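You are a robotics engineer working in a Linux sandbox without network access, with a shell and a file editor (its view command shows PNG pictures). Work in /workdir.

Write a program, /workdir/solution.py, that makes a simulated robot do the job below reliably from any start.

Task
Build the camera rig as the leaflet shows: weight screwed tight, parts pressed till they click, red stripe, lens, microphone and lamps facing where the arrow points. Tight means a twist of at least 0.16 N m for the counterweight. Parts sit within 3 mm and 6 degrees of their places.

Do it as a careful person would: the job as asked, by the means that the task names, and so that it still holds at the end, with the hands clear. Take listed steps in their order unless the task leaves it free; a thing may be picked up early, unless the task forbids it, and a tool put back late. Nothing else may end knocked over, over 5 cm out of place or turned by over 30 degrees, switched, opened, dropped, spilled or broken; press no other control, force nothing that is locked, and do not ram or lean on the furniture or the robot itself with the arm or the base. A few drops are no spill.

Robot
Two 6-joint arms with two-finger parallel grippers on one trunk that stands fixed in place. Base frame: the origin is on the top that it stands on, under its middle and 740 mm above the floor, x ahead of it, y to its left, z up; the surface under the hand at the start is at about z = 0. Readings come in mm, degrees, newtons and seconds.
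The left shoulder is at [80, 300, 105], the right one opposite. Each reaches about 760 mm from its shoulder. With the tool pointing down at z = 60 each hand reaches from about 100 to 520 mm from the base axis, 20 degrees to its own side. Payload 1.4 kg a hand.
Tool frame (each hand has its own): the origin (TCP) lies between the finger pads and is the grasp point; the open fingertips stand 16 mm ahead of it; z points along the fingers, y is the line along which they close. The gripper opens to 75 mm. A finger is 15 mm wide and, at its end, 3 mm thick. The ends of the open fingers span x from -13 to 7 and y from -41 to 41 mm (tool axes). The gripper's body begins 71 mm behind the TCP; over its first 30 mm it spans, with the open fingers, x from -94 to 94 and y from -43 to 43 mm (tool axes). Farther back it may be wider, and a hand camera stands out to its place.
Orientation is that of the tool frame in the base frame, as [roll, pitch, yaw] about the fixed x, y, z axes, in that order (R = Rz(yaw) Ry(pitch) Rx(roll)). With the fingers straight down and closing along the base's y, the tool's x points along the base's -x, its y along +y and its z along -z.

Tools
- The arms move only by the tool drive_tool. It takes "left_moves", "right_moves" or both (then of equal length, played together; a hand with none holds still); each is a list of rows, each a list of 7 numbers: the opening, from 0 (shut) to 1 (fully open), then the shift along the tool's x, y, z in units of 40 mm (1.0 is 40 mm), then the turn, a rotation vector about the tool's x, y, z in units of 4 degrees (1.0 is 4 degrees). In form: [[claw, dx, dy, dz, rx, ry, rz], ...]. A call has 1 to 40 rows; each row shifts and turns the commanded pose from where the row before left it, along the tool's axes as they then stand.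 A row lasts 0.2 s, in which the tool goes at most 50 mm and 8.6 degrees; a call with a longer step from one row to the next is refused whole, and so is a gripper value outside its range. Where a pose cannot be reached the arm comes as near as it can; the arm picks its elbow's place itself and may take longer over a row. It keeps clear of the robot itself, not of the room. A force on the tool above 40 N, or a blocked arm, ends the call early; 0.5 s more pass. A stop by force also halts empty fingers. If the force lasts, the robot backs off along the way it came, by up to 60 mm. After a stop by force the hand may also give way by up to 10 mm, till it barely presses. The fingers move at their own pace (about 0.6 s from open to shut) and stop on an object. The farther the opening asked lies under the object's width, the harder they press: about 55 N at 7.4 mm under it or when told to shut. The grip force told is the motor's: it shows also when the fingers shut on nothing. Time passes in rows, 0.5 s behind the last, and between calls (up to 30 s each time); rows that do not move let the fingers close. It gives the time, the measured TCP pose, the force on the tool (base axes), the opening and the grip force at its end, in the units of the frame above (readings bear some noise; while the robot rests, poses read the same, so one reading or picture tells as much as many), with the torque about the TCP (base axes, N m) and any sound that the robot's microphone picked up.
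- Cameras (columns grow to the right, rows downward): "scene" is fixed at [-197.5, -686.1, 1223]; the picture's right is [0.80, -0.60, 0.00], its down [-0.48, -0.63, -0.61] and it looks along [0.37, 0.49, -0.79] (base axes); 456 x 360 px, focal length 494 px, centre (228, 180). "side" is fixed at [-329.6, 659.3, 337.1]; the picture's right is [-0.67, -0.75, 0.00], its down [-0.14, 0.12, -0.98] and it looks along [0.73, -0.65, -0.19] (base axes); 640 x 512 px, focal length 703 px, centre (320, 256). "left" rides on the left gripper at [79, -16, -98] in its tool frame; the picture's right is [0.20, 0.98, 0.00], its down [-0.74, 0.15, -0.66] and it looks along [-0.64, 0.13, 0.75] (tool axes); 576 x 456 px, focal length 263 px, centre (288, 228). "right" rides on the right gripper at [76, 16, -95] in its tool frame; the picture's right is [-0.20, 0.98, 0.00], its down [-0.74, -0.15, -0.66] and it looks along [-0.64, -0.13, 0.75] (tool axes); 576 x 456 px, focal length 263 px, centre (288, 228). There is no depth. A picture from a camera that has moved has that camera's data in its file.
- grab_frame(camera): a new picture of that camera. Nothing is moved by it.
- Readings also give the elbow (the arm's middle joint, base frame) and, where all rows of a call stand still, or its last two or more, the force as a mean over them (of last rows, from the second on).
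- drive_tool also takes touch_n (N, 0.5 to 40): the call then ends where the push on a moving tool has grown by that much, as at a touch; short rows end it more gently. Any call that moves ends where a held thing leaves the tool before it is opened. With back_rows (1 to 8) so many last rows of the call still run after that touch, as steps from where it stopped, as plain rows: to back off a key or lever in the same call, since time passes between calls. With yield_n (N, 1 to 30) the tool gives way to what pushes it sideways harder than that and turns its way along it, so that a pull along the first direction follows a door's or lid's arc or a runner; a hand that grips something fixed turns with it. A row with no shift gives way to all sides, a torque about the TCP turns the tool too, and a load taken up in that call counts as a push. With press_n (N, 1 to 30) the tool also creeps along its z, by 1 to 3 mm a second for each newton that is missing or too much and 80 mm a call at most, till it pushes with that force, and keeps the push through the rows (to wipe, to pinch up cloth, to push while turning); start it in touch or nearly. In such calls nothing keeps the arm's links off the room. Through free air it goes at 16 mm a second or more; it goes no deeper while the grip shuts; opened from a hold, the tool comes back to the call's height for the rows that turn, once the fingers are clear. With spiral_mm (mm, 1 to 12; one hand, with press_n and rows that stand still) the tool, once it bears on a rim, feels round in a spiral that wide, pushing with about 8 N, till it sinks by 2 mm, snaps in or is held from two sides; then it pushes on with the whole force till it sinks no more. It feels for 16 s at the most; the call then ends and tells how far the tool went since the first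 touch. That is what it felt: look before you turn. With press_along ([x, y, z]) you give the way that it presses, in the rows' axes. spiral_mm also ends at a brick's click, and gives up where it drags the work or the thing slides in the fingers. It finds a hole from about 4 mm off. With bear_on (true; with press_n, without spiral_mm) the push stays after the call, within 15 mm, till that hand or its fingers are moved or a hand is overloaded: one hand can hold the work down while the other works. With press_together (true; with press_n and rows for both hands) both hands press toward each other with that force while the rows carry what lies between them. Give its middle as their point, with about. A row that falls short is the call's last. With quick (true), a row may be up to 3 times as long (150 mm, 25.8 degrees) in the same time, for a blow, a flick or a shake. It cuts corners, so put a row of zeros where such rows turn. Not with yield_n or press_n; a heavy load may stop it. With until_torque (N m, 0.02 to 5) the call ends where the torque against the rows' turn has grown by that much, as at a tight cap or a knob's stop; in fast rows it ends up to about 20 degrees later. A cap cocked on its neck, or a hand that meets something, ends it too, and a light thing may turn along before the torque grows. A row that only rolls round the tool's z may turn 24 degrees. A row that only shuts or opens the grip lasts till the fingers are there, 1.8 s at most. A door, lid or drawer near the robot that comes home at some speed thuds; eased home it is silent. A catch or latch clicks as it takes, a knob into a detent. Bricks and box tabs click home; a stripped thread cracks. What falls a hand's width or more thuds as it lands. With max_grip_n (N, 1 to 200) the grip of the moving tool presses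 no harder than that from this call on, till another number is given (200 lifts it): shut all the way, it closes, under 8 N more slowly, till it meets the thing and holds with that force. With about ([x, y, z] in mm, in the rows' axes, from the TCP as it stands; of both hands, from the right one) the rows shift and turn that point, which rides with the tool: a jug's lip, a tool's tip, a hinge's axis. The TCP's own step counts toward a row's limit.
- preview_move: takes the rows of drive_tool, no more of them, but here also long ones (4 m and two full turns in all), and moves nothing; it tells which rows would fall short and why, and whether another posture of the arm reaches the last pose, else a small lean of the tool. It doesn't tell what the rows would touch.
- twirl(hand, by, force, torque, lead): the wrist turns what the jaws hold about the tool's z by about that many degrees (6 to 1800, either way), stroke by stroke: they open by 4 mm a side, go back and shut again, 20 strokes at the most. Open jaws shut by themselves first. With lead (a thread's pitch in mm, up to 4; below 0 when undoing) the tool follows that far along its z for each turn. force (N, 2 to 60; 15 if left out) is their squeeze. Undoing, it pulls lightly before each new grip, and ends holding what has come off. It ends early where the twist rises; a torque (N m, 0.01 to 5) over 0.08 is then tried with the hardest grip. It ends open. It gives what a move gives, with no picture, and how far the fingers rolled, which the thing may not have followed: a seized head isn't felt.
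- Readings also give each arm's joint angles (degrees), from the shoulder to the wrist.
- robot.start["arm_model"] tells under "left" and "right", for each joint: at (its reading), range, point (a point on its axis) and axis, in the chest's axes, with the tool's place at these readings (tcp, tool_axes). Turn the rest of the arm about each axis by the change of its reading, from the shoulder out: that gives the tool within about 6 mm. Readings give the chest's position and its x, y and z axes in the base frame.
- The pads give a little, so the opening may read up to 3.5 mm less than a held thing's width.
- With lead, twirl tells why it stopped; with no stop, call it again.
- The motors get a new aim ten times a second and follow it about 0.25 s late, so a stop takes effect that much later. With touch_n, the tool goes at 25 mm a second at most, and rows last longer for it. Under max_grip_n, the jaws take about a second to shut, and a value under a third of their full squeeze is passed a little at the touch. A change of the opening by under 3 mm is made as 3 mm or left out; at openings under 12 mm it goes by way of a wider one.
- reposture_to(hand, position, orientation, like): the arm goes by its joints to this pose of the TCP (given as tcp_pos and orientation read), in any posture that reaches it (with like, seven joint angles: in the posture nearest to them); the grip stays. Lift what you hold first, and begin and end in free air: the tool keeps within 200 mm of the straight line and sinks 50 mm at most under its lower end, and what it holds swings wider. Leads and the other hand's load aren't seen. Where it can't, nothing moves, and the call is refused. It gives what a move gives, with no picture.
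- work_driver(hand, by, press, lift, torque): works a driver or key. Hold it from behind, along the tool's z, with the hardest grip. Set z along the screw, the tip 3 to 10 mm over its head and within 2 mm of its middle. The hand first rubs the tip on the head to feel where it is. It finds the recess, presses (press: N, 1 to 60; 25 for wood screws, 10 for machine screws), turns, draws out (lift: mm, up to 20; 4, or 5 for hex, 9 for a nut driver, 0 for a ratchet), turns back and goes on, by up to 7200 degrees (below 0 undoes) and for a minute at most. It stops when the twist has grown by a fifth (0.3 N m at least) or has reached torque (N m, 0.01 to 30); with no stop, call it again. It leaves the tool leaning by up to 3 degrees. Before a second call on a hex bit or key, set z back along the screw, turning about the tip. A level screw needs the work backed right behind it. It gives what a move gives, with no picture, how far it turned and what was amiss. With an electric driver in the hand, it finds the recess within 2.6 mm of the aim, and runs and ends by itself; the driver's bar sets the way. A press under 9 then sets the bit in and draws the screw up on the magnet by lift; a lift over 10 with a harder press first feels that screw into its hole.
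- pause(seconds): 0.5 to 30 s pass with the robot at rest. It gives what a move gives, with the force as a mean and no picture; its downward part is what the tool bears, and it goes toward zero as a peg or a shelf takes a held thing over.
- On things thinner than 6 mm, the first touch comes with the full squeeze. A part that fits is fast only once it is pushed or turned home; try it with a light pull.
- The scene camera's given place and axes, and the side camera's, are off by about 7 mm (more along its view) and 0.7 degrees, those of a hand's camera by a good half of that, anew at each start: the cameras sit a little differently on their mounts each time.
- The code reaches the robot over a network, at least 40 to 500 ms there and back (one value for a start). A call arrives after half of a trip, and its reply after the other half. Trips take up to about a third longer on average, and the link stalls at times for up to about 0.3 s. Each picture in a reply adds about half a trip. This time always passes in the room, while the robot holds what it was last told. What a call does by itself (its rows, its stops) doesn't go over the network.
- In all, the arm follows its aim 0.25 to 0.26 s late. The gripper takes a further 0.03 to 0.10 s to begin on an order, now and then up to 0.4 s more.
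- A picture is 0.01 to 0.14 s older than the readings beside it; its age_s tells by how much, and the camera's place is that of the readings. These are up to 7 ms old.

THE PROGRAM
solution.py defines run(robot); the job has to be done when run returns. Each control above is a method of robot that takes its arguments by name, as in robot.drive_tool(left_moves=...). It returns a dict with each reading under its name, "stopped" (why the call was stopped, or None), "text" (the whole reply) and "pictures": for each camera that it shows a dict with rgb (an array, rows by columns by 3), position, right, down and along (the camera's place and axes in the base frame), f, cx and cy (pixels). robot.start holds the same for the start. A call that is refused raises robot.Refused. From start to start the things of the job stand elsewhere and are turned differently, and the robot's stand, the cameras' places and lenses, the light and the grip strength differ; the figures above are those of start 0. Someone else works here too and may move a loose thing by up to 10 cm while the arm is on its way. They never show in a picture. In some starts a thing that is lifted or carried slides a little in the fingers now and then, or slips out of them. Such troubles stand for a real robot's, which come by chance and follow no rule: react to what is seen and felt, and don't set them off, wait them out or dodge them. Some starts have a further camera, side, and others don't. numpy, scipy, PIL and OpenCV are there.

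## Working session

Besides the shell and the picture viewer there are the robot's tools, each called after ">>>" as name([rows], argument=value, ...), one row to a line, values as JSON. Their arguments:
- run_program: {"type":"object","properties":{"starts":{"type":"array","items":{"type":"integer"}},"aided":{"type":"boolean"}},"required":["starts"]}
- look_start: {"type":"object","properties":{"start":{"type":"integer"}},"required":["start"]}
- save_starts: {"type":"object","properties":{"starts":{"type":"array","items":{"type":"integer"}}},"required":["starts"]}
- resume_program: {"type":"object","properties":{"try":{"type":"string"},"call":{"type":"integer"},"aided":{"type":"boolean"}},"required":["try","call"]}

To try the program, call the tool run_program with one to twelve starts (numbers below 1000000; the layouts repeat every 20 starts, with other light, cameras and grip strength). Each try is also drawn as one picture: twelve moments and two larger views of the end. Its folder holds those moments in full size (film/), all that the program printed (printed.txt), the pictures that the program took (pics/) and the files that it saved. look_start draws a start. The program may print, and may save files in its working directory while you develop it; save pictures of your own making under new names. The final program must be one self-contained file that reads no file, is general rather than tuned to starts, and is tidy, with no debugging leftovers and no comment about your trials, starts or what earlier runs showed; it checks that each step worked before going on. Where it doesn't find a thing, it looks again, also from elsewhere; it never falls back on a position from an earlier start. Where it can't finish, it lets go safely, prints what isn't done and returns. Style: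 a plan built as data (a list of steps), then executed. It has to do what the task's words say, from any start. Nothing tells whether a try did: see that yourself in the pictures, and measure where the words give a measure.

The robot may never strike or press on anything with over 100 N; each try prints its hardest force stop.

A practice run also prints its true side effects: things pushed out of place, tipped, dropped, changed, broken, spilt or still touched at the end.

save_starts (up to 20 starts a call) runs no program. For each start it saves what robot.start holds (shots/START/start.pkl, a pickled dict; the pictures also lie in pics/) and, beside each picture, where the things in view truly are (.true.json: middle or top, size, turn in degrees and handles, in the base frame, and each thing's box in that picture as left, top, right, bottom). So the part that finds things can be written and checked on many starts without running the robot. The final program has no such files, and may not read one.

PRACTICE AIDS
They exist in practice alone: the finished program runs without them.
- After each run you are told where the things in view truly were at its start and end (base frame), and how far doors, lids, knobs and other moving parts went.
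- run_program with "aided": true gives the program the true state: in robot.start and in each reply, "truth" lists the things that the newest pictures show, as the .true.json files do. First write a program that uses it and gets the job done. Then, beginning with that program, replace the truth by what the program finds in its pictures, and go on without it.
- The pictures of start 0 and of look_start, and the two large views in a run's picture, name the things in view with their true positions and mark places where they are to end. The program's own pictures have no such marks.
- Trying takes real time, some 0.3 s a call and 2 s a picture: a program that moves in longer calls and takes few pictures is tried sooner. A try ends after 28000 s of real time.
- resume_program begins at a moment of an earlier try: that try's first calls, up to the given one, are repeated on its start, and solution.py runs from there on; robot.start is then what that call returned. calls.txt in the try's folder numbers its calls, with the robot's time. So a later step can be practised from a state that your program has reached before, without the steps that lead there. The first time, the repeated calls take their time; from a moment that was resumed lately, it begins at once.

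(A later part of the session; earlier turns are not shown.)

```bash
cd /workdir && cat src/f_world.py src/g_search.py
```

```text
# ---------------------------------------------------------------- where everything is


class Body:
    """One thing. Its pose T is given in its parent's frame: the base, a hand or another body."""

    def __init__(self, name, part):
        self.name, self.part = name, part
        self.T = self.parent = self.slots = None

    @property
    def shape(self):
        return self.part.shape

    def correct(self, step):
        if self.T is not None:
            self.T = nudged(self.T, step)

    def place(self):
        return self.T if self.parent is None else self.parent.place() @ self.T

    def middle(self):
        return apply(self.place(), self.shape.middle)

    def jacobian(self, size):
        J = np.zeros((6, size)) if self.parent is None else adjoint(inv(self.T)) @ self.parent.jacobian(size)
        J[:, self.slots] += np.eye(6)
        return J


class World:
    """A joint estimate (a Kalman filter) of the arms' errors and the bodies' poses."""

    def __init__(self, robot):
        self.robot = robot
        self.members, self.bodies, self.cov = [], [], np.zeros((0, 0))
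        self.arms = [self.add(Arm(name, robot.start), Arm.SPREAD) for name in ('left', 'right')]
        for arm in self.arms:
            J = arm.jacobian(len(self.cov))[:3]
            self.cov = self.posterior(J.T @ J / 3.0 ** 2)

    def add(self, member, deviations):
        size = len(self.cov)
        member.slots = np.arange(size, size + len(deviations))
        self.cov = np.pad(self.cov, (0, len(deviations)))
        self.cov[member.slots, member.slots] = np.square(deviations)
        self.members.append(member)
        return member

    def new_body(self, name, part):
        self.bodies.append(self.add(Body(name, part), np.zeros(6)))
        return self.bodies[-1]

    def known(self):
        return [body for body in self.bodies if body.T is not None]

    def held_by(self, arm):
        return next((body for body in self.known() if body.parent is arm), None)

    def put(self, body, T, deviations, parent=None):
        """Sets a body's pose afresh; the deviations are along and about its parent's axes."""
        body.T, body.parent = T, parent
        self.cov[body.slots], self.cov[:, body.slots] = 0, 0
        self.loosen(body, deviations)

    def loosen(self, body, deviations):
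        A = adjoint(pose(R=body.T[:3, :3].T))
        self.cov[np.ix_(body.slots, body.slots)] += A @ np.diag(np.square(deviations)) @ A.T

    def posterior(self, information):
        cov = np.linalg.solve(np.eye(len(self.cov)) + self.cov @ information, self.cov)
        return (cov + cov.T) / 2

    def read(self, reply):
        for arm in self.arms:
            self.stand(arm, tool_reading(reply, arm.name))
            arm.opening = reply[f'{arm.name}_opening']

    def stand(self, arm, reading):
        """Takes the arm to stand at this reading. Its leftover error fades as it moves."""
        distance, angle = gap(arm.reading, reading)
        keep, rest = np.exp(-distance / 250 - angle / 40 - 0.003), arm.slots[Arm.REST]
        arm.reading = reading
        arm.errors[Arm.REST] *= keep
        self.cov[rest] *= keep
        self.cov[:, rest] *= keep
        self.cov[rest, rest] += (1 - keep ** 2) * Arm.REST_SPREAD ** 2

    def snap(self, arm):
        """A new view from a hand's camera."""
        view = View(self.robot.grab_frame(camera=arm.name)['pictures'][arm.name])
        self.stand(arm, view.T @ inv(arm.given_mount))
        view.arm, view.reading, view.opening = arm, arm.reading, arm.opening
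        view.robot = np.concatenate([arm.link_balls(arm.joints())[:-3]] + [a.balls() for a in self.arms if a is not arm])
        self.mount_camera(view)
        return view

    def mount_camera(self, view):
        """Places a view's camera as now estimated, and blinds it where the robot shows."""
        arm = view.arm
        view.T = arm.place(view.reading) @ arm.mount
        doubt = np.sqrt(self.cov.diagonal()[arm.slots[Arm.MOUNT]][:3].max())
        view.hide([apply(inv(arm.mount), piece) for piece in finger_outlines(view.opening)],
                  carried(inv(view.T), view.robot), int(3 + 3 * doubt))

    def links(self, arm, bodies):
        """Each body's pose in the arm's camera, and its step for a step of each unknown."""
        size, back = len(self.cov), inv(arm.place() @ arm.mount)
        camera = adjoint(inv(arm.mount)) @ arm.jacobian(size)
        camera[:, arm.slots[Arm.MOUNT]] += np.eye(6)
        seen = [back @ body.place() for body in bodies]
        return seen, [body.jacobian(size) - adjoint(inv(T)) @ camera for body, T in zip(bodies, seen)]

    def shift(self, step):
        for member in self.members:
            member.correct(step[member.slots])

    def hints(self, view, bodies):
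        """Searches by colour for bodies whose outline is too uncertain to be matched at once.

        Returns a step of the unknowns that fits what it found, and the information to start from."""
        size, known = len(self.cov), self.known()
        information, pull = np.zeros((size, size)), np.zeros(size)
        seen, links = self.links(view.arm, known)
        scene = [(body.shape, T) for body, T in zip(known, seen)]
        for body in bodies:
            k, cov = known.index(body), self.posterior(information)
            outline, doubt = Outline(view, scene, k), links[k] @ cov @ links[k].T
            if outline.weight.sum() > 10 and outline.doubt(view, seen[k], doubt) > 3:
                others = [(b.part, T) for b, T in zip(known, seen) if b is not body and b.name != 'board']
                expected = nudged(seen[k], links[k] @ cov @ pull)
                found = Silhouettes([view], [np.eye(4)], others).around(body.part, expected, doubt)
                weight = np.diag(spread(2.5, np.degrees(2.5 / body.shape.radius)) ** -2)
                information += links[k].T @ weight @ links[k]
                pull += links[k].T @ weight @ difference(seen[k], found)
        return self.posterior(information) @ pull, information

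    def fit(self, view, doubtful=()):
        """Updates the estimate by the edges in a view, unless they disagree with it.

        Returns for each body how much of its outline should show, and what share of that does."""
        arm, bodies, size = view.arm, self.known(), len(self.cov)
        self.stand(arm, view.reading)
        moved, information = self.hints(view, doubtful)
        self.shift(moved)
        shown, fitting = {}, {body: True for body in bodies}
        for stage, least_blur in enumerate((1.6, 1.2, 0.9, 0.7, 0.7)):
            seen, links = self.links(arm, bodies)
            scene = [(body.shape, T) for body, T in zip(bodies, seen)]
            cov, outlines, blurs = self.posterior(information), {}, {}
            for k, body in enumerate(bodies):
                outline = Outline(view, scene, k) if body.part.exact else None
                if outline and outline.weight.sum() > 2:
                    doubt = outline.doubt(view, seen[k], links[k] @ cov @ links[k].T)
                    blurs[k] = np.clip(1.5 * doubt, least_blur, 6 / (1 + stage))
                    outline.match(view, int(1.5 + 2.6 * blurs[k]))
                    outlines[k] = outline
            for _ in range(3):
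                information, pull = np.zeros((size, size)), np.zeros(size)
                for k, outline in outlines.items():
                    if fitting[bodies[k]]:
                        H, g = outline.evidence(view, seen[k], blurs[k], bodies[k].shape.radius)
                        information += links[k].T @ H @ links[k]
                        pull += links[k].T @ g
                step = self.posterior(information) @ (pull + information @ moved) - moved
                self.shift(step)
                moved += step
                seen = [nudged(T, link @ step) for T, link in zip(seen, links)]
            shown = {bodies[k]: outline.support(view, seen[k]) for k, outline in outlines.items()}
            if stage >= 2:
                fitting.update({body: share > 0.5 for body, (_, share) in shown.items()})
            if stage >= 3 and max(blurs.values(), default=0) < 0.8:
                break
        if sum(length * (share - 0.6) for length, share in shown.values()) > 0:
            self.cov = self.posterior(information)
        else:
            self.shift(-moved)
        view.T = arm.place() @ arm.mount
        return shown


# ---------------------------------------------------------------- finding things


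class Silhouettes:
    """Scores poses of a part by how well the colours in some views agree with it."""

    def __init__(self, views, cameras, known):
        """cameras are the views' poses. known lists (part, pose) of things that hide or explain pixels."""
        self.views, self.cameras, self.depths, self.unexplained = views, cameras, [], []
        for view, camera in zip(views, cameras):
            h, w = view.blind.shape
            scene = [(part.shape, inv(camera) @ T) for part, T in known]
            depth, stuff = cast(view.rays(np.mgrid[2.5:w:6, 2.5:h:6].T.reshape(-1, 2)), scene)
            depth += np.where(np.isin(stuff, (STUFF['print'], STUFF['cloth'])), -15, 8)
            depth = cv2.resize(np.float32(depth).reshape(-(-h // 6), -1), (w, h), interpolation=cv2.INTER_NEAREST)
            depth[view.blind] = depth[[0, -1]] = depth[:, [0, -1]] = -np.inf
            mask = np.zeros((h, w), np.uint8)
            for shape, T in (entry for entry, (part, _) in zip(scene, known) if part.exact):
                points = apply(T, shape.rims)
                ahead = points[:, 2] > 15
                pixels = np.clip(view.project(points), -4000, 4000).round().astype(np.int32)
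                for k in np.unique(shape.owner[ahead]):
                    cv2.fillConvexPoly(mask, cv2.convexHull(pixels[ahead & (shape.owner == k)]), 1)
            self.depths.append(depth)
            self.unexplained.append(cv2.dilate(mask, np.ones((3, 3), np.uint8)) == 0)

    def lookup(self, k, points, stuff, perfect=False):
        """The likeness of points, given in the frame of view k's camera, to their stuff."""
        view = self.views[k]
        h, w = view.blind.shape
        scale = np.float32(view.f) / np.maximum(points[..., 2], np.float32(0.01))
        x = np.clip(points[..., 0] * scale + np.float32(view.centre[0] + 0.5), 0, w - 1).astype(np.int32)
        y = np.clip(points[..., 1] * scale + np.float32(view.centre[1] + 0.5), 0, h - 1).astype(np.int32)
        pixel = y * w + x
        value = np.int8(25) if perfect else view.likeness.take(stuff * h * w + pixel)
        return value * ((points[..., 2] < self.depths[k].take(pixel)) & ((value < 0) | self.unexplained[k].take(pixel)))

    def score(self, part, poses, perfect=False):
        """The area that agrees, less what disagrees or spills into the halo; if perfect, all the area in view."""
        skin, total = part.skin, np.zeros(len(poses))
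        for k, camera in enumerate(self.cameras):
            T = (inv(camera) @ poses).astype(np.float32)
            middle = T[:, :3, :3] @ part.shape.middle + T[:, :3, 3]
            radius, view = part.shape.radius, self.views[k]
            near = np.flatnonzero((np.abs(middle[:, :2]) - radius < (middle[:, 2:] + radius) * view.centre / view.f).all(1))
            T, middle = T[near], middle[near]
            facing = (-(middle[:, None] @ T[:, :3, :3])[:, 0] @ DIRECTIONS.T).argmax(1)
            turn, shift = T[:, :3, :3].transpose(0, 2, 1), T[:, None, :3, 3]
            areas = skin.areas[facing]
            gain = (self.lookup(k, skin.points.astype(np.float32) @ turn + shift, skin.stuff, perfect) * areas).sum(1)
            if not perfect:
                gain -= areas.sum(1) * np.maximum(self.lookup(k, skin.halos[facing] @ turn + shift, skin.main), 0).mean(1)
            closeness = (400 / np.maximum(np.linalg.norm(middle, axis=1), 80)) ** 1.5
            total[near] += closeness * gain / 25
        return total

    def around(self, part, T, cov):
        """The best pose near T, drawn with the covariance of a step from it."""
        chance = np.random.default_rng(0)
        values, vectors = np.linalg.eigh(cov)
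        root = vectors * np.sqrt(np.maximum(values, 0))
        mean, width = np.zeros(6), 1.5 * np.eye(6)
        for _ in range(9):
            draws = mean + chance.normal(size=(400, 6)) @ width
            steps = draws @ root.T
            scores = self.score(part, T @ stepped(steps))
            scores -= 0.004 * np.abs(scores).max() * (draws ** 2).sum(1)
            best = draws[np.argsort(-scores)[:40]]
            mean, width = best.mean(0), np.linalg.cholesky(1.3 * np.cov(best.T) + 1e-4 * np.eye(6)).T
        return nudged(T, root @ mean)

    def spots(self, stuff, heights, count, unlikely):
        """Places above the table at which the views agree best with a stuff."""
        grid = np.mgrid[110:690:8, -720:720:8].astype(np.float32).transpose(1, 2, 0)
        votes = np.full(grid.shape[:2], -np.inf)
        for height in heights:
            points = np.concatenate([grid, np.full_like(grid[..., :1], height)], -1)
            layer = sum(self.lookup(k, apply(inv(camera), points), stuff).astype(float)
                        for k, camera in enumerate(self.cameras))
            votes = np.maximum(votes, ndimage.uniform_filter(layer, 2))
        votes[np.hypot(grid[..., 0] - 60, 1.3 * np.maximum(np.abs(grid[..., 1]) - 300, 0)) > 640] = 0
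        votes[unlikely(points)] *= 0.1
        spots = []
        while len(spots) < count and votes.max() > 5:
            spots.append(grid[np.unravel_index(votes.argmax(), votes.shape)])
            votes[np.linalg.norm(grid - spots[-1], axis=2) < 22] = 0
        return spots


def stepped(steps):
    """The poses that these steps lead to."""
    T = np.tile(np.eye(4), (len(steps), 1, 1))
    T[:, :3, :3], T[:, :3, 3] = Rotation.from_rotvec(steps[:, 3:]).as_matrix(), steps[:, :3]
    return T


SIDES_DOWN = [np.eye(3), rot(EX, 90), rot(EX, -90), rot(EY, 90), rot(EY, -90), rot(EX, 180)]


class Finder:
    """Looks for one body in views whose cameras are placed, given the other bodies."""

    def __init__(self, world, views, body):
        self.views, self.body, self.part = views, body, body.part
        self.loose = len(self.part.grasps) > 0
        self.others = [other for other in world.known() if other is not body]
        self.floors = [other for other in self.others if other.name in ('board', 'foot') and self.loose]
        known = [(b.part, b.place()) for b in self.others if b.name != 'board' or not self.part.exact]
        self.silhouettes = Silhouettes(views, [view.T for view in views], known)

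    def rested(self, poses):
        """The poses, raised or lowered until the part lies on the table, the board or the foot."""
        points = carried(poses, self.part.balls)[..., :3]
        floor = np.full(points.shape[:2], BOARD_TOP if self.body.name in ('foot', 'stand') else 0.0)
        for other in self.floors:
            _, _, high, rounding = other.part.boxes[0]
            over = (np.abs(apply(inv(other.place()), points)[..., :2]) < high[:2]).all(2)
            floor[over] = np.maximum(floor[over], other.place()[2, 3] + high[2] + rounding)
        poses = poses.copy()
        poses[:, 2, 3] += (floor - points[..., 2]).max(1)
        return poses

    def candidates(self, count):
        """Distinct poses that explain the pictures' colours best."""
        part, chance = self.part, np.random.default_rng(0)
        middle, loose = part.shape.middle, self.loose
        spots = self.silhouettes.spots(part.skin.main, np.linspace(6, BOARD_TOP + 0.8 * part.shape.high[2], 4), 50 if loose else 80,
                                       self.in_furniture)
        if not spots:
            return []
        yaws = [rot(EZ, yaw) for yaw in range(0, 360, 20)]
        turns = np.array([yaw @ R for R in SIDES_DOWN[:6 if loose else 1] for yaw in yaws])
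        poses = np.tile(np.eye(4), (len(spots) * len(turns), 1, 1))
        poses[:, :3, :3] = np.tile(turns, (len(spots), 1, 1))
        poses[:, :3, 3] = np.repeat(np.pad(spots, ((0, 0), (0, 1))), len(turns), 0) - poses[:, :3, :3] @ middle
        poses = self.rested(poses)
        scores = self.rate(poses)
        for scale, keep in zip(np.geomspace(1, 0.1, 12), np.geomspace(70, 3 * count, 12).astype(int)):
            chosen = self.distinct(poses, scores, keep)
            poses, scores = poses[chosen], scores[chosen]
            parents = np.repeat(poses, 900 // keep, 0)
            n, mm = len(parents), 8 + 0.1 * part.shape.radius
            steps = scale * chance.normal(size=(n, 6)) * spread((mm, mm, 0), (16, 16, 14))
            steps[:, 3:5] *= loose * (chance.random((n, 1)) < 0.4)
            steps[:, 3:] *= chance.random((n, 1)) < 0.7
            about, moves = parents[:, :3] @ np.r_[middle, 1], stepped(steps)
            moves[:, :3, 3] += about - (moves[:, :3, :3] @ about[:, :, None])[:, :, 0]
            children = self.rested(moves @ parents)
            poses, scores = np.r_[poses, children], np.r_[scores, self.rate(children)]
        return poses[self.distinct(poses, scores, count, 2)]

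    def rate(self, poses):
        """The colour score: a little less for poses that lean or lie, much less inside a tub or the leaflet."""
        scores = self.silhouettes.score(self.part, poses)
        lean = np.arccos(np.minimum(np.abs(poses[:, 2, :3]).max(1), 1))
        doubt = 0.12 * np.minimum(lean, 0.3) + 0.02 * (poses[:, 2, 2] < 0.7)
        return scores - np.abs(scores) * (doubt + 0.8 * self.in_furniture(poses[:, :3] @ np.r_[self.part.shape.middle, 1]))

    def in_furniture(self, points):
        inside = np.zeros(points.shape[:-1], bool)
        for other in (other for other in self.others if not other.part.exact):
            xy = apply(inv(other.place()), points)[..., :2]
            inside |= ((xy > other.shape.low[:2] + 6) & (xy < other.shape.high[:2] - 6)).all(-1)
        return inside

    def distinct(self, poses, scores, count, apartness=1):
        """Indices of the best poses, leaving out those close to a better one."""
        shape, chosen, free = self.part.shape, [], scores.copy()
        probes = np.c_[shape.middle + 0.5 * shape.radius * np.r_[np.eye(3), -np.eye(3)], np.ones(6)].T
        marks = (poses @ probes)[:, :3]
        while len(chosen) < count and np.isfinite(free.max()):
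            chosen.append(free.argmax())
            near = np.flatnonzero(np.linalg.norm(marks.mean(2) - marks[chosen[-1]].mean(1), axis=1) < shape.radius)
            like = (poses[chosen[-1]] @ self.part.symmetries @ probes)[:, None, :3]
            apart = np.linalg.norm(marks[near] - like, axis=2).max(2).min(0)
            free[near[apart < apartness * min(0.25 * shape.radius, 20)]] = -np.inf
        return chosen

    def polish(self, T, flat=False):
        """Fits the pose to the edges in the views. Returns it with its outline's length and the share found."""
        shape, start = self.part.shape, T
        sizes = [view.sees(view.project(apply(inv(view.T) @ T, self.part.skin.points))).mean()
                 / norm(view.T[:3, 3] - apply(T, shape.middle)) for view in self.views]
        views = [self.views[k] for k in np.argsort(sizes)[::-1][:6] if sizes[k] > 0]
        scenes = [[(b.shape, inv(view.T) @ b.place()) for b in self.others] for view in views]
        prior = np.diag((spread(8, 8) if self.loose and not flat else spread((8, 8, 0.01), (0.01, 0.01, 5))) ** -2)
        outlines = []
        for blur in (3, 1.8, 1.1, 0.8):
            outlines = [(view, Outline(view, [(shape, inv(view.T) @ T), *scene], 0, most=200))
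                        for view, scene in zip(views, scenes)]
            outlines = [(view, outline) for view, outline in outlines if outline.weight.sum() > 1]
            for view, outline in outlines:
                outline.match(view, int(1.5 + 2.6 * blur))
            for _ in range(4):
                terms = [outline.evidence(view, inv(view.T) @ T, blur, shape.radius) for view, outline in outlines]
                T = nudged(T, np.linalg.solve(prior + sum(H for H, _ in terms),
                                              prior @ difference(T, start) + sum(g for _, g in terms)))
        shown = np.array([outline.support(view, inv(view.T) @ T) for view, outline in outlines] + [(1e-3, 0)])
        return T, shown[:, 0].sum(), np.average(shown[:, 1], weights=shown[:, 0])

    def agreement(self, T):
        """From -1 to 1: how well the colours agree with a pose."""
        score, most = [self.silhouettes.score(self.part, T[None], perfect)[0] for perfect in (False, True)]
        return score / (most + 0.1 * self.part.skin.areas.sum(1).mean())

    def merit(self, T, length, share):
        fitting = length > 12 and share > 0.6 and self.agreement(T) > 0.15
        return self.rate(T[None])[0] * share ** 2 if fitting else 0

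    def best(self, candidates):
        """The best of the candidates and of their like turned round, and whether it stands flat; or None."""
        if not self.part.exact:
            return next(((T, True) for T in candidates[:1] if self.agreement(T) > 0.4 and not self.in_furniture(apply(T, self.part.shape.middle))), None)
        fits = [self.polish(T) for T in candidates]
        if fits and len(self.part.symmetries) == 1:
            T = max(fits, key=lambda fit: self.merit(*fit))[0]
            fits.append(self.polish(T @ turned(pose(), rot(EZ, 180), self.part.shape.middle)))
        fit = max(fits, key=lambda fit: self.merit(*fit), default=None)
        if fit is None or self.merit(*fit) <= 0:
            return None
        T = fit[0]
        if self.loose and angle_between(T[:3, 2], EZ) < 12:
            upright = turned(T, turn_between(T[:3, 2], EZ), apply(T, self.part.shape.middle))
            flat = self.polish(self.rested(upright[None])[0], flat=True)
            if flat[2] > fit[2] - 0.1 and self.merit(*flat) > 0.6 * self.merit(*fit):
                return flat[0], True
        return T, not self.loose
```

```bash
cd /workdir && cat src/h_planning.py src/i_motion.py src/j_eyes.py devlib.py rec.py x1.py load.py t12.py
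```

```text
# ---------------------------------------------------------------- planning moves

HOME = np.array([0, -15, 81, 84, 0, 0], float)
BACK_OFF = 55.0
ENOUGH_ROOM = 25.0


class Failure(Exception):
    """A step that could not be done."""


class Room:
    """What one arm has to keep clear of, as rounded boxes, above the table."""

    def __init__(self, world, arm, without=()):
        self.arm, self.boxes = arm, []
        for body in world.known():
            if body not in without and body.parent is not arm:
                place = body.place()
                for T, low, high, rounding in body.part.boxes:
                    self.add(place @ T, low, high, rounding)
        self.add(pose(), (-60, -40, 0), (40, 40, 600), 25)
        for other in world.arms:
            self.add(other.base, (-20, -25, -100), (30, 25, 10), 30)
            if other is not arm:
                self.add(other.place(), (-80, -45, -190), (90, 45, 0), 25)
                for ball in other.link_balls(other.joints()):
                    self.add(pose(), ball[:3], ball[:3], ball[3] + 10)

    def add(self, T, low, high, rounding):
        middle, half = apply(T, np.add(low, high) / 2), np.subtract(high, low) / 2
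        reach = np.abs(T[:3, :3]) @ half + rounding + ENOUGH_ROOM
        self.boxes.append([np.float32(v) for v in (middle, T[:3, :3], half, rounding, reach)])

    def clearance(self, balls, table=True):
        """The least distance from each set of balls to anything, up to ENOUGH_ROOM."""
        low, high = (balls[..., :3] - balls[..., 3:]).min(1), (balls[..., :3] + balls[..., 3:]).max(1)
        least = np.minimum(low[:, 2] if table else np.full(len(balls), np.inf), ENOUGH_ROOM)
        for middle, R, half, rounding, reach in self.boxes:
            near = np.flatnonzero(((low < middle + reach) & (high > middle - reach)).all(1) & (least > -5))
            if len(near):
                out = np.abs((balls[near, :, :3] - middle).reshape(-1, 3) @ R) - half
                deepest = np.minimum(np.maximum(np.maximum(out[:, 0], out[:, 1]), out[:, 2]), 0)
                np.maximum(out, 0, out=out)
                distance = (np.sqrt(np.einsum('ij,ij->i', out, out)) + deepest).reshape(len(near), -1)
                least[near] = np.minimum(least[near], (distance - balls[near, :, 3]).min(1) - rounding)
        return least

    def arm_clearance(self, q, balls):
        """The clearance of the links and of these balls on the tool, at each of the joint angles q."""
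        return np.minimum(self.clearance(self.arm.link_balls(q)), self.clearance(carried(self.arm.tool_at(q), balls)))

    def route(self, goal, balls):
        """Joint angles to go through, so that the arm and the balls on its tool stay clear."""
        arm, start = self.arm, self.arm.joints()
        ends = self.arm_clearance(np.array([start, goal]), balls)

        def raised(q, share):
            return q + share * (HOME - q) * [0, 1, 1, 1, 1, 0]

        def above(q, height):
            higher = arm.solve(shifted(arm.tool_at(q), height * EZ))
            return higher if arm.margin(higher) > 0 else raised(q, height / 200)

        def slack(corners):
            q = np.concatenate([joint_steps(arm, a, b, 14, 5) for a, b in zip(corners, corners[1:])])
            tips = arm.tool_at(np.r_[[start, goal], q])[:, :3, 3]
            away = np.linalg.norm(tips[2:, None] - tips[:2], axis=2)
            needed = np.minimum((np.minimum(0.8 * ends, ends - 1) + 0.15 * away).min(1), ENOUGH_ROOM - 5)
            return (self.arm_clearance(q, balls) - needed).min()

        chance = np.random.default_rng(0)
        options = [[]] + [[raised((start + goal) / 2, share)] for share in (0.3, 0.6)]
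        options += [[above(start, height), above(goal, height)] for height in (50, 100)]
        options += [[raised(start, share), raised(goal, share)] for share in (0.3, 0.6, 1)]
        options += [[above(start, 70), raised(start, share), raised(goal, share), above(goal, 70)] for share in (0.7, 1)]
        options += [[raised(q, chance.uniform(0, 1.2)) + chance.normal(0, [12, 8, 8, 12, 15, 25]) for q in (start, goal)]
                    for _ in range(150)]
        best, most = None, -10
        for vias in options:
            if all(arm.margin(q) > 0 for q in vias):
                room = slack([start, *vias, goal])
                if room > most:
                    best, most = [start, *vias, goal], room
                if room >= 0:
                    break
        if best is None:
            raise Failure(f'no clear way for the {arm.name} arm')
        return best

    def grasp_costs(self, part, places, lift, wanted=True):
        """For each place of a part and each grasp: the cost of taking it there, and in which of its like poses."""
        arm = self.arm
        tools = places[:, None, None] @ part.symmetries[:, None] @ part.grasps
        index = np.nonzero(np.broadcast_to(wanted, tools.shape[:3]) & (tools[..., 2, 2] < 0.3))
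        tools, grasp = tools[index], index[2]
        backed = [tools @ pose(-share * BACK_OFF * EZ) for share in (0.4, 1)]
        q = arm.solve(np.array([tools, pose(lift * EZ) @ tools, *backed]))
        margin, room = arm.margin(q).min(0), np.full(len(tools), ENOUGH_ROOM)
        openings = np.array([grip.opening for grip in part.grips])[grasp]
        for opening in np.unique(openings):
            for stage, allowance in zip(q, (0, 2, 2, 5)):
                live = np.flatnonzero((openings == opening) & (margin > 0) & (room > 1))
                if len(live):
                    clear = self.arm_clearance(stage[live], arm.hand_balls(opening))
                    room[live] = np.minimum(room[live], clear - allowance)
        strain = 6 / (np.abs(margin) + 3) + 4 / (np.abs(room) + 2) + 8 / (q[0, :, 2] + 1)
        costs = np.full((len(places), len(part.symmetries), len(part.grasps)), np.inf)
        costs[index] = np.where((margin > 0) & (room > 1), strain, np.inf)
        return costs.min(1), costs.argmin(1)


def joint_steps(arm, start, goal, mm, degrees):
    """Joint angles from start (left out) to goal, in steps of the tool no longer than given."""
    shares = np.linspace(0, 1, 25)
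    tools = arm.tool_at(start + shares[:, None] * (goal - start))
    steps = np.array([gap(a, b) for a, b in zip(tools, tools[1:])]) / (mm, degrees)
    effort = np.r_[0, np.cumsum(steps.max(1) + 1e-6)]
    marks = np.linspace(0, effort[-1], int(np.ceil(effort[-1])) + 1)[1:]
    return start + np.interp(marks, effort, shares)[:, None] * (goal - start)


# ---------------------------------------------------------------- moving the hands

PARKED = np.array([50, -15, 81, 84, 0, 0], float)
MIRROR = np.array([-1, 1, 1, 1, -1, -1])


def mirrored(arm, q):
    """Joint angles written for the left arm, for either arm."""
    return np.array(q, float) * (1 if arm.side > 0 else MIRROR)


class Hands:
    """Moves the tools to true poses, always from where they were last read."""

    def __init__(self, robot, world):
        self.robot, self.world = robot, world

    def call(self, control, **arguments):
        reply = getattr(self.robot, control)(**arguments)
        self.world.read(reply)
        return reply

    def rows(self, arm, steps, **options):
        """Plays steps of the tool (mm and radians, in its own axes)."""
        rows = [[float(v) for v in (arm.claw / FULL_OPENING, *(step[:3] / 40), *(np.degrees(step[3:]) / 4))]
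                for step in steps]
        return self.call('drive_tool', **{f'{arm.name}_moves': rows}, **options)

    def drive(self, arm, poses, **options):
        aims = [arm.reading, *arm.readings_for(np.array(poses))]
        return self.rows(arm, list(map(difference, aims, aims[1:])), **options)

    def line(self, arm, goal, mm=12.0, **options):
        start = arm.place()
        distance, angle = gap(start, goal)
        count = int(min(40, 1 + max(distance / mm, angle / 4)))
        return self.drive(arm, [between(start, goal, (k + 1) / count) for k in range(count)], **options)

    def settle(self, arm, goal, mm=0.8, tries=5):
        """Creeps up on a pose until the readings agree with it."""
        for _ in range(tries):
            distance, angle = gap(arm.place(), goal)
            if distance < mm and angle < mm:
                return
            self.line(arm, goal, 6)

    def grip(self, arm, opening, **options):
        arm.claw = opening
        return self.rows(arm, [np.zeros(6)], **options)

    def burden(self, arm):
        """Balls that fill the hand and what it holds, in the tool's frame."""
        held = self.world.held_by(arm)
        return np.concatenate([arm.hand_balls(arm.opening)] + ([carried(held.T, held.part.balls)] if held else []))

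    def follow(self, arm, corners, mm=28.0):
        """Goes through joint angles, slowing at each corner. False if a call was cut short."""
        path = []
        for a, b in zip(corners, corners[1:]):
            steps = joint_steps(arm, a, b, mm, 7)
            path += [(2 * a + steps[0]) / 3, *steps[:-1], (2 * b + np.r_[[a], steps][-2]) / 3, b]
        for k in range(0, len(path), 40):
            if self.drive(arm, arm.tool_at(np.array(path[k:k + 40])))['stopped']:
                return False
        return True

    def travel(self, arm, goal):
        """Takes the arm to joint angles by a clear way."""
        for _ in range(3):
            corners = Room(self.world, arm).route(goal, self.burden(arm))
            self.follow(arm, corners)
            distance, angle = gap(arm.place(), arm.tool_at(goal))
            if distance < 15 and angle < 4:
                return
        raise Failure(f'the {arm.name} arm did not get where it was sent')


# ---------------------------------------------------------------- looking

# Joint angles of the left arm, high above the table, from which its camera sees all of its half.
SURVEY = ((0, -10, 80, 90, 0, 0), (-45, 5, 70, 70, 40, -45), (-50, 5, 65, 60, 5, 105), (-60, -15, 80, 90, -15, 105),
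          (-65, -15, 95, 80, -35, 105), (5, -10, 75, 90, 25, 95), (30, -30, 95, 80, 15, 70),
          (40, -15, 85, 90, 0, 85), (15, 0, 70, 88, 0, -60))
FLAT = spread((2, 2, 0.15), (0.08, 0.08, 1.5))
LEANING = spread(2.5, 3)


class Eyes:
    """Finds the bodies with the hands' cameras and keeps the world's estimate up to date."""

    def __init__(self, world, hands, parts):
        self.world, self.hands, self.parts = world, hands, parts

    def place_cameras(self, views):
        for view in views:
            self.world.mount_camera(view)

    def calibrate(self, views, foot, board):
        """Learns the arms' errors from views of the foot, and then of the board too."""
        world, standing = self.world, [arm.reading for arm in self.world.arms]
        prior = world.cov.copy()

        def in_view(view):
            return view.sees(view.project(apply(inv(view.T) @ foot.T, foot.shape.points))).mean()

        for guess in Finder(world, views, foot).candidates(4):
            world.put(foot, guess, spread((15, 15, 0.1), (0.05, 0.05, 4)))
            clear = sorted((view for view in views if in_view(view) > 0.35), key=in_view, reverse=True)
            shares = [world.fit(view, [foot]).get(foot, (0, 0))[1] for view in clear]
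            if shares and np.median(shares) > 0.8:
                break
            world.cov = prior.copy()
            for arm in world.arms:
                arm.errors[:] = 0
        else:
            raise Failure('the foot was not found')
        self.place_cameras(views)
        self.find(foot, views)
        if not self.find(board, views):
            raise Failure('the board was not found')
        for view in sorted(views, key=in_view, reverse=True):
            world.fit(view, [foot])
        for arm, reading in zip(world.arms, standing):
            world.stand(arm, reading)
        self.place_cameras(views)

    def find(self, body, views, guesses=None):
        """Searches the views for a body, near the guesses if there are any. True if it is there."""
        finder = Finder(self.world, views, body)
        found = finder.best(finder.candidates(5) if guesses is None else guesses)
        if found:
            self.world.put(body, found[0], FLAT if found[1] else LEANING)
        return bool(found)

    def find_furniture(self, views):
        """The leaflet and the tubs, which are only there to be kept clear of."""
        self.find(self.world.new_body('leaflet', self.parts['leaflet']), views)
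        for _ in range(4):
            tub, options = self.world.new_body('tub', self.parts['long tub']), []
            for tub.part in (self.parts['long tub'], self.parts['short tub']):
                finder = Finder(self.world, views, tub)
                options += [(finder.rate(T[None])[0], tub.part, T) for T in finder.candidates(1)]
            if not options:
                return
            _, tub.part, T = max(options, key=lambda option: option[0])
            if not self.find(tub, views, [T]):
                return

    def find_filters(self, stand, filters, views):
        """The stand is found with the filters in it, then each filter on its own."""
        stand.part = self.parts['full stand']
        found = self.find(stand, views)
        stand.part = self.parts['stand']
        for body, slot in zip(filters, SLOTS):
            if found:
                self.world.put(body, stand.place() @ pose(slot), spread((1.5, 1.5, 0.3), (1, 1, 1)))

import pickle, time
from PIL import Image
np.set_printoptions(precision=2,suppress=True,linewidth=180)
NAMES={'rig foot':'foot','lamp filter':'filter','counterweight':'weight','column':'column','cross rail':'rail','camera':'camera','microphone':'microphone','video lamp':'lamp','filter stand':'stand','prep board':'board','camera rig leaflet':'leaflet','napkin tub':'tub','towel tub':'tub','laundry tub':'tub'}
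def truth_pose(t,parts):
    part=parts[NAMES[t['name']]]; R=rot(EZ,t['yaw'])
    return pose(np.array(t['centre'])-R@part.shape.middle,R)
def draw(view,scene,s=2,creases=False,box=None,gamma=0.7,ks=None):
    a=(255*(view.rgb/255.)**gamma).astype(np.uint8); a[view.blind]=a[view.blind]*[1,.8,.8]
    a=cv2.resize(a,None,fx=s,fy=s,interpolation=cv2.INTER_CUBIC)
    for k in (range(len(scene)) if ks is None else ks):
        o=Outline(view,scene,k,creases,2000)
        for p,f in zip(o.pixels,o.faint):
            cv2.circle(a,tuple(np.round(((p+.5)*s-.5)*16).astype(int)),12 if s>1.5 else 6,(0,255,255) if f else (0,255,0),-1,cv2.LINE_AA,4)
    a=a[::-1,::-1]
    if box: a=a[int(box[1]*s):int(box[3]*s),int(box[0]*s):int(box[2]*s)]
    return np.ascontiguousarray(a)
def tile(ims,out='/workdir/v/a.png',W=1800):
    x=y=hh=0; pos=[]
    for im in ims:
        if x+im.shape[1]>W: x=0;y+=hh;hh=0
        pos.append((x,y)); x+=im.shape[1]; hh=max(hh,im.shape[0])
    O=Image.new('RGB',(max(p[0]+im.shape[1] for p,im in zip(pos,ims)),y+hh))
    for im,p in zip(ims,pos): O.paste(Image.fromarray(im),p)
    O.save(out)
def overlay(world,view,s=1,**k):
    return draw(view,[(b.shape,inv(view.T)@b.place()) for b in world.known()],s,**k)
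def rpy(T): return np.r_[T[:3,3],Rotation.from_matrix(T[:3,:3]).as_euler('xyz',degrees=True)].round(1)
def dd(d): return np.r_[d[:3],np.degrees(d[3:])].round(2)
class Replay:
    """Feeds recorded replies back, whatever the arguments."""
    class Refused(Exception): pass
        s.log=pickle.load(open(path if path.endswith('.pkl') else f'/workdir/runs/{path}/log.pkl','rb')); s.start=s.log[0][2]; s.i=1
    def __getattr__(s,name):
        def f(**k):
            n,_,r=s.log[s.i]; assert n==name,(s.i,n,name); s.i+=1; return r
        return f
    def truth(s):
        seen={}
        for _,_,r in s.log[:60]:
            for t in (r.get('truth') or []):
                if t['name'] in NAMES: seen[t['name']+str(t['centre'])]=t
        return list(seen.values())
def survey_views(r,w,count=18):
    V=[]
    while len(V)<count:
        n,k,rep=r.log[r.i]
        if n=='grab_frame': V.append(w.snap(w.arms[k['camera']=='right']))
        else: w.read(getattr(r,n)())
    return V
def compare(w,TR):
    out=[]
    for b in w.bodies:
        if b.T is None:
            if b.name!='tub': out.append(b.name+':MISSING')
            continue
        c=[t for t in TR if NAMES[t['name']]==b.name]
        if not c: continue
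        T=b.place(); m=apply(T,b.shape.middle if b.name!='leaflet' else (0,96.5,133))
        t=min(c,key=lambda t:norm(m-t['centre'])); per=360/len(b.part.symmetries)
        yaw=np.degrees(np.arctan2(T[1,0],T[0,0])); e=np.r_[m-t['centre'],(yaw-t['yaw']+per/2)%per-per/2,angle_between(T[:3,2],EZ)-t['tilt']]
        if b.name=='weight': e[3]=0
        bad=abs(e).max()>(3.5 if b.part.exact else 9)
        out.append(b.name[:4]+('!%s'%e.round(0).astype(int).tolist() if bad else ':%.1f'%abs(e).max()))
    return ' '.join(out)

class Recorder:
    def __init__(s,robot):
        s.r=robot; s.start=robot.start; s.Refused=robot.Refused; s.log=[('start',{},robot.start)]
    def __getattr__(s,name):
        def f(**k):
            r=getattr(s.r,name)(**k); s.log.append((name,k,r)); return r
        return f
    def save(s): pickle.dump(s.log,open('log.pkl','wb'))
SV=[[0,-10,80,90,0,0],[-45,5,70,70,40,-45],[-50,5,65,60,5,105],[-60,-15,80,90,-15,105],[-65,-15,95,80,-35,105],[5,-10,75,90,25,95],[30,-30,95,80,15,70],[40,-15,85,90,0,85],[15,0,70,88,0,-60]]
def run(robot):
    robot=Recorder(robot); w=World(robot); h=Hands(robot,w)
    for a in w.arms:
        h.follow(a,[a.joints(),HOME+[a.joints()[0],0,0,0,0,0],mirrored(a,PARKED)]); h.grip(a,0)
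    for a in w.arms:
        for q in SV:
            h.follow(a,[a.joints(),mirrored(a,q)]); w.snap(a); e=dd(difference(a.place(),a.tool_at(mirrored(a,q))))
            if abs(e).max()>6: print(a.name,q,e)
        h.follow(a,[a.joints(),mirrored(a,PARKED)])
    robot.save()
import glob,pickle,json,time,sys
for _f in sorted(glob.glob('/workdir/src/*.py')): exec(compile(open(_f).read(),_f,'exec'))
exec(compile(open('/workdir/devlib.py').read(),'devlib.py','exec'))
from load import *
P=make_parts()
for run_ in sys.argv[1:]:
    t=time.time()
    r=Replay(run_); w=World(r); V=survey_views(r,w); E=Eyes(w,None,P)
    B=lambda n:w.new_body(n,P[n])
    E.calibrate(V,B('foot'),B('board')); t1=time.time()
    E.find_filters(B('stand'),[B('filter'),B('filter')],V)
    E.find_furniture(V); t2=time.time()
    for n in ['column','rail','camera','lamp','lamp','microphone','weight']: E.find(B(n),V)
    print(run_,'%.0f %.0f %.0f'%(t1-t,t2-t1,time.time()-t2),compare(w,r.truth()))
tile([overlay(w,V[i]) for i in (0,4,9,13,15,17)])
```

View /workdir/start0/pics/000_side.png

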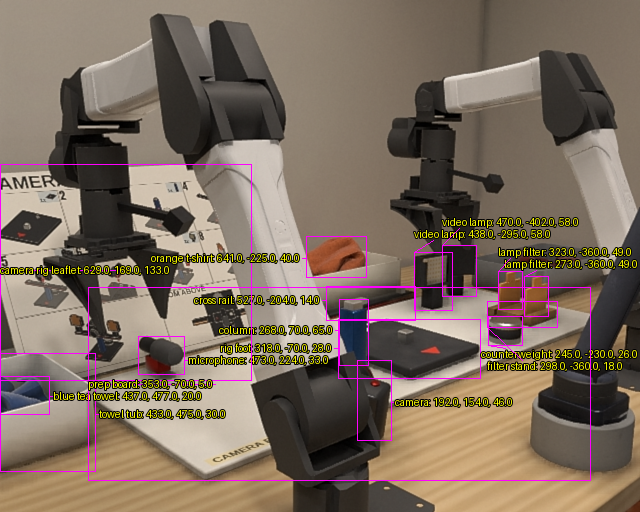

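```bash
cd /workdir && ls runs runs/007_start3 && cat shots/1/pics/000_scene.true.json | head -c 3000; ls shots/1 shots/1/pics
```

```text
runs:
002_start1
003_start1
004_start1
005_start1
006_start1
007_start0
007_start3

runs/007_start3:
calls.txt
film
film.png
log.pkl
pics
printed.txt
solution.py
{"time_s": 0.0, "things": [{"name": "rig foot", "centre": [318.0, 30.0, 28.0], "size": [150.0, 180.0, 35.0], "yaw": -90.0, "tilt": 0, "foot_top_z": [10.0, 45.0], "box": [203, 173, 253, 189]}, {"name": "lamp filter", "centre": [273.0, -260.0, 49.0], "size": [62.0, 4.0, 70.0], "yaw": -90.0, "tilt": 0, "foot_top_z": [14.0, 84.0]}, {"name": "lamp filter", "centre": [323.0, -260.0, 49.0], "size": [62.0, 4.0, 70.0], "yaw": -90.0, "tilt": 0, "foot_top_z": [14.0, 84.0], "box": [233, 119, 236, 139]}, {"name": "counterweight", "centre": [297.0, -137.0, 26.0], "size": [48.0, 48.0, 32.0], "yaw": -16.0, "tilt": 0, "foot_top_z": [10.0, 42.0], "box": [231, 149, 244, 164]}, {"name": "column", "centre": [268.0, 170.0, 65.0], "size": [26.0, 26.0, 110.0], "yaw": -90.0, "tilt": 0, "foot_top_z": [10.0, 120.0], "box": [232, 211, 241, 232]}, {"name": "cross rail", "centre": [465.0, 30.0, 24.0], "size": [280.0, 30.0, 28.0], "yaw": -90.0, "tilt": 0, "foot_top_z": [10.0, 38.0], "box": [184, 158, 197, 187]}, {"name": "camera", "centre": [270.0, 262.0, 47.0], "size": [100.0, 78.0, 74.0], "yaw": 16.0, "tilt": 0, "foot_top_z": [10.0, 84.0], "box": [218, 233, 249, 263]}, {"name": "microphone", "centre": [455.0, 319.0, 33.0], "size": [30.0, 78.0, 45.0], "yaw": 24.0, "tilt": 0, "foot_top_z": [10.0, 55.0], "box": [169, 248, 182, 268]}, {"name": "video lamp", "centre": [391.0, -220.0, 58.0], "size": [70.0, 28.0, 96.0], "yaw": 176.0, "tilt": 0, "foot_top_z": [10.0, 106.0], "box": [206, 121, 225, 143]}, {"name":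 "video lamp", "centre": [438.0, -300.0, 58.0], "size": [70.0, 28.0, 96.0], "yaw": -86.0, "tilt": 0, "foot_top_z": [10.0, 106.0], "box": [203, 109, 211, 126]}, {"name": "filter stand", "centre": [298.0, -260.0, 18.0], "size": [80.0, 84.0, 16.0], "yaw": -90.0, "tilt": 0, "foot_top_z": [10.0, 26.0], "box": [229, 124, 252, 143]}, {"name": "green napkin", "centre": [434.0, -478.0, 20.0], "corners": [[354.0, -428.0, 5.0], [363.0, -566.0, 6.0], [509.0, -558.0, 6.0], [512.0, -417.0, 25.0]], "top_z": 53.0, "own_corners": [[363.0, -566.0, 6.0], [509.0, -558.0, 6.0], [512.0, -422.0, 7.0], [354.0, -428.0, 5.0]], "lies_open": 0.27, "box": [220, 80, 234, 98]}, {"name": "camera rig leaflet", "centre": [627.0, 259.0, 133.0], "size": [420.0, 193.0, 265.0], "yaw": -90.0, "tilt": 0, "foot_top_z": [0.0, 265.0], "box": [80, 145, 169, 301]}, {"name": "napkin tub", "centre": [433.0, -545.0, 30.0], "size": [280.0, 166.0, 60.0], "yaw": -90.0, "tilt": 0, "foot_top_z": [0.0, 60.0], "box": [195, 65, 238, 108]}, {"name": "prep board", "centre": [353.0, 30.0, 5.0], "size": [800.0, 300.0, 10.0], "yaw": -90.0, "tilt": 0, "foot_top_z": [0.0, 10.0], "box": [156, 111, 265, 301]}, {"name": "towel tub", "centre": [433.0, 575.0, 30.0], "size": [220.0, 166.0, 60.0], "yaw": -90.0, "tilt": 0, "foot_top_z": [0.0, 60.0], "box": [133, 294, 200, 360]}]}shots/1:
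pics
start.pkl

shots/1/pics:
000_left.json
000_left.png
000_left.true.json
000_right.json
000_right.png
000_right.true.json
000_scene.json
000_scene.png
000_scene.true.json
000_side.json
000_side.png
000_side.true.json
```

```bash
cd /workdir && python - <<'EOF'
import pickle,json,glob
for s in range(20):
    T={}
    for f in glob.glob(f'shots/{s}/pics/*.true.json'):
        for t in json.load(open(f))['things']:
            T[t['name']+str(t['centre'])]=t
    def g(n): return [(tuple(int(v) for v in t['centre']),int(t['yaw']),t['tilt']) for t in T.values() if t['name']==n]
    print(s,'F',g('rig foot'),'W',g('counterweight'),'R',g('cross rail'),'C',g('camera'),'M',g('microphone'),'L',g('video lamp'))
EOF
cat runs/007_start3/calls.txt | head -8; python - <<'EOF'
import pickle
L=pickle.load(open('/workdir/runs/007_start3/log.pkl','rb'))
print(L[2][2].keys()); print(L[2][2]['text'][:900])
EOF
```

```text
0 F [((318, -70, 28), -90, 0)] W [((245, -230, 26), -112, 0)] R [((527, -204, 14), -87, 0)] C [((192, 154, 46), 20, 9)] M [((473, 224, 33), -87, 0)] L [((438, -295, 58), -94, 0), ((470, -402, 58), 50, 0)]
1 F [((318, 30, 28), -90, 0)] W [((297, -137, 26), -16, 0)] R [((465, 30, 24), -90, 0)] C [((270, 262, 47), 16, 0)] M [((455, 319, 33), 24, 0)] L [((391, -220, 58), 176, 0), ((438, -300, 58), -86, 0)]
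2 F [((322, -54, 28), -89, 0)] W [((248, -234, 26), -117, 0)] R [((469, -53, 24), -89, 0)] C [((223, 190, 47), 145, 0)] M [((467, 249, 33), 26, 0)] L [((387, -346, 58), -71, 0), ((506, -303, 58), -74, 0)]
3 F [((325, -51, 28), -84, 0)] W [((296, -246, 26), -95, 0)] R [((453, 121, 24), -91, 0)] C [((217, 178, 47), 18, 0)] M [((373, 268, 33), -136, 0)] L [((522, -306, 54), 38, 19), ((561, -383, 49), 155, 36)]
4 F [((268, -20, 28), -90, 0)] W [((176, -142, 26), -109, 0)] R [((408, -14, 24), 89, 0)] C [((161, 204, 47), -94, 0)] M [((282, 152, 33), -20, 0)] L [((281, -187, 58), -104, 0), ((343, -332, 58), 14, 0)]
5 F [((319, 13, 28), -90, 0)] W [((190, -137, 22), 107, 17)] R [((466, 13, 24), -90, 0)] C [((256, 241, 47), -42, 0)] M [((418, 339, 33), -112, 0)] L [((430, -222, 58), -26, 0), ((484, -319, 58), -127, 0)]
6 F [((320, 70, 28), -90, 0)] W [((193, -94, 23), -29, 19)] R [((456, 117, 24), -88, 0)] C [((269, 319, 47), -28, 0)] M [((402, 322, 33), 180, 0)] L [((596, -272, 14), 84, 92), ((400, -261, 58), -128, 0)]
7 F [((318, 30, 28), -90, 0)] W [((256, -98, 26), -168, 0)] R [((476, 116, 24), -95, 0)] C [((246, 258, 47), -98, 0)] M [((403, 316, 33), -44, 0)] L [((454, -201, 58), -58, 0), ((403, -288, 58), 51, 0)]
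8 F [((318, 130, 28), -90, 0)] W [((268, -20, 26), -90, 0)] R [((455, 166, 24), 86, 0)] C [((256, 402, 47), 156, 0)] M [((401, 408, 33), 56, 0)] L [((432, -120, 58), -111, 0), ((456, -232, 58), 65, 0)]
9 F [((318, 30, 28), -90, 0)] W [((210, -127, 26), -79, 0)] R [((400, -90, 24), 4, 0)] C [((274, 298, 47), -84, 0)] M [((375, 285, 33), -139, 0)] L [((544, -349, 14), 29, 92), ((404, -252, 58), -177, 0)]
10 F [((317, 16, 28), -90, 0)] W [((195, -123, 24), 21, 24)] R [((464, 17, 24), -90, 0)] C [((279, 253, 47), 109, 0)] M [((444, 304, 33), 127, 0)] L [((402, -291, 58), -58, 0), ((523, -266, 54), 48, 22)]
11 F [((318, -70, 28), -90, 0)] W [((196, -205, 24), -164, 25)] R [((465, -70, 24), -90, 0)] C [((213, 181, 47), 148, 0)] M [((428, 257, 33), -68, 0)] L [((499, -371, 58), -97, 0), ((440, -329, 58), -92, 0)]
12 F [((318, -70, 28), -90, 0)] W [((252, -211, 26), -32, 0)] R [((465, -70, 24), -90, 0)] C [((195, 196, 47), -98, 0)] M [((393, 237, 33), -175, 0)] L [((488, -331, 58), 176, 0), ((602, -403, 14), -103, 92)]
13 F [((318, 30, 28), -90, 0)] W [((299, -90, 26), 150, 0)] R [((465, 30, 24), -90, 0)] C [((268, 298, 47), 122, 0)] M [((450, 329, 33), 130, 0)] L [((528, -262, 48), -75, 0), ((444, -338, 58), 25, 0)]
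14 F [((268, -20, 28), -90, 0)] W [((188, -165, 26), 149, 0)] R [((415, -20, 24), -90, 0)] C [((188, 236, 47), 171, 0)] M [((313, 283, 33), -25, 0)] L [((257, -152, 58), -80, 0), ((439, -352, 58), -15, 0)]
15 F [((318, -70, 28), -90, 0)] W [((246, -242, 26), -81, 0)] R [((472, -101, 24), 101, 0)] C [((157, 116, 37), -75, 18)] M [((461, 207, 33), 163, 0)] L [((377, -304, 58), -73, 0), ((445, -435, 58), 43, 0)]
16 F [((318, -170, 28), -90, 0)] W [((278, -325, 26), -172, 0)] R [((453, -122, 24), 91, 0)] C [((219, 66, 47), -160, 0)] M [((337, 48, 33), -161, 0)] L [((403, -538, 58), -154, 0), ((530, -445, 48), 95, 0)]
17 F [((318, 30, 28), -90, 0)] W [((305, -134, 26), 109, 0)] R [((465, 30, 24), -90, 0)] C [((262, 237, 47), 2, 0)] M [((400, 343, 33), -27, 0)] L [((473, -199, 58), 40, 0), ((495, -281, 58), 55, 0)]
18 F [((325, -168, 28), -90, 0)] W [((242, -311, 26), 28, 0)] R [((472, -168, 24), -90, 0)] C [((220, 67, 47), -14, 0)] M [((344, 87, 33), -117, 0)] L [((396, -516, 58), 75, 0), ((596, -511, 35), -59, 90)]
19 F [((318, -20, 28), -90, 0)] W [((291, -187, 26), 16, 0)] R [((465, -20, 24), -90, 0)] C [((255, 259, 47), 173, 0)] M [((449, 228, 33), -13, 0)] L [((423, -262, 58), -48, 0), ((526, -389, 48), -41, 0)]
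1 4.4 s drive_tool
2 5.9 s drive_tool
3 10.4 s drive_tool
4 11.9 s drive_tool
5 15.1 s drive_tool
6 15.5 s grab_frame
7 20.0 s drive_tool
8 20.4 s grab_frame
dict_keys(['stopped', 'text', 'clock', 'left_tcp_pos', 'left_orientation', 'left_contact_force', 'left_mean force', 'left_moment', 'left_opening', 'left_grip_force', 'left_joint angles', 'left_elbow', 'right_tcp_pos', 'right_orientation', 'right_contact_force', 'right_mean force', 'right_moment', 'right_opening', 'right_grip_force', 'right_joint angles', 'right_elbow', "left joints allow a turn about the tool's z of", 'chest position', 'chest axes', 'truth', 'pictures'])
clock: 5.9
left_tcp_pos: [229.7, 500.4, 232.3]
left_orientation: [179.9, 30.1, -129.9]
left_contact_force: [0.1, -0.9, -1.2]
left_mean force: [-0.58, -1.38, -1.63]
left_moment: [0.01, 0.0, 0.03]
left_opening: 0.0
left_grip_force: 40.2
left_joint angles: [-49.6, -15.4, 0.0, 95.1, 70.2, 90.4, 0.5]
left_elbow: [28.0, 261.9, 359.7]
right_tcp_pos: [397.5, -297.9, 131.1]
right_orientation: [179.8, -0.1, 179.8]
right_contact_force: [-0.1, 0.3, 0.0]
right_mean force: [0.0, 0.04, 0.12]
right_moment: [0.0, 0.0, -0.01]
right_opening: 74.9
right_grip_force: 0.2
right_joint angles: [0.2, 24.9, 0.0, 72.8, 82.4, 89.8, 0.4]
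right_elbow: [191.0, -298.9, 344.1]
left joints allow a turn about the tool's z of: [120.0, -120.0]
chest position: [0.1, -0.0, 105.1]
chest axes: [[1.0, 0.0, 0.0], [0.0, 1.0, 0.0], [0.0, 0.0, 1.0]]
```

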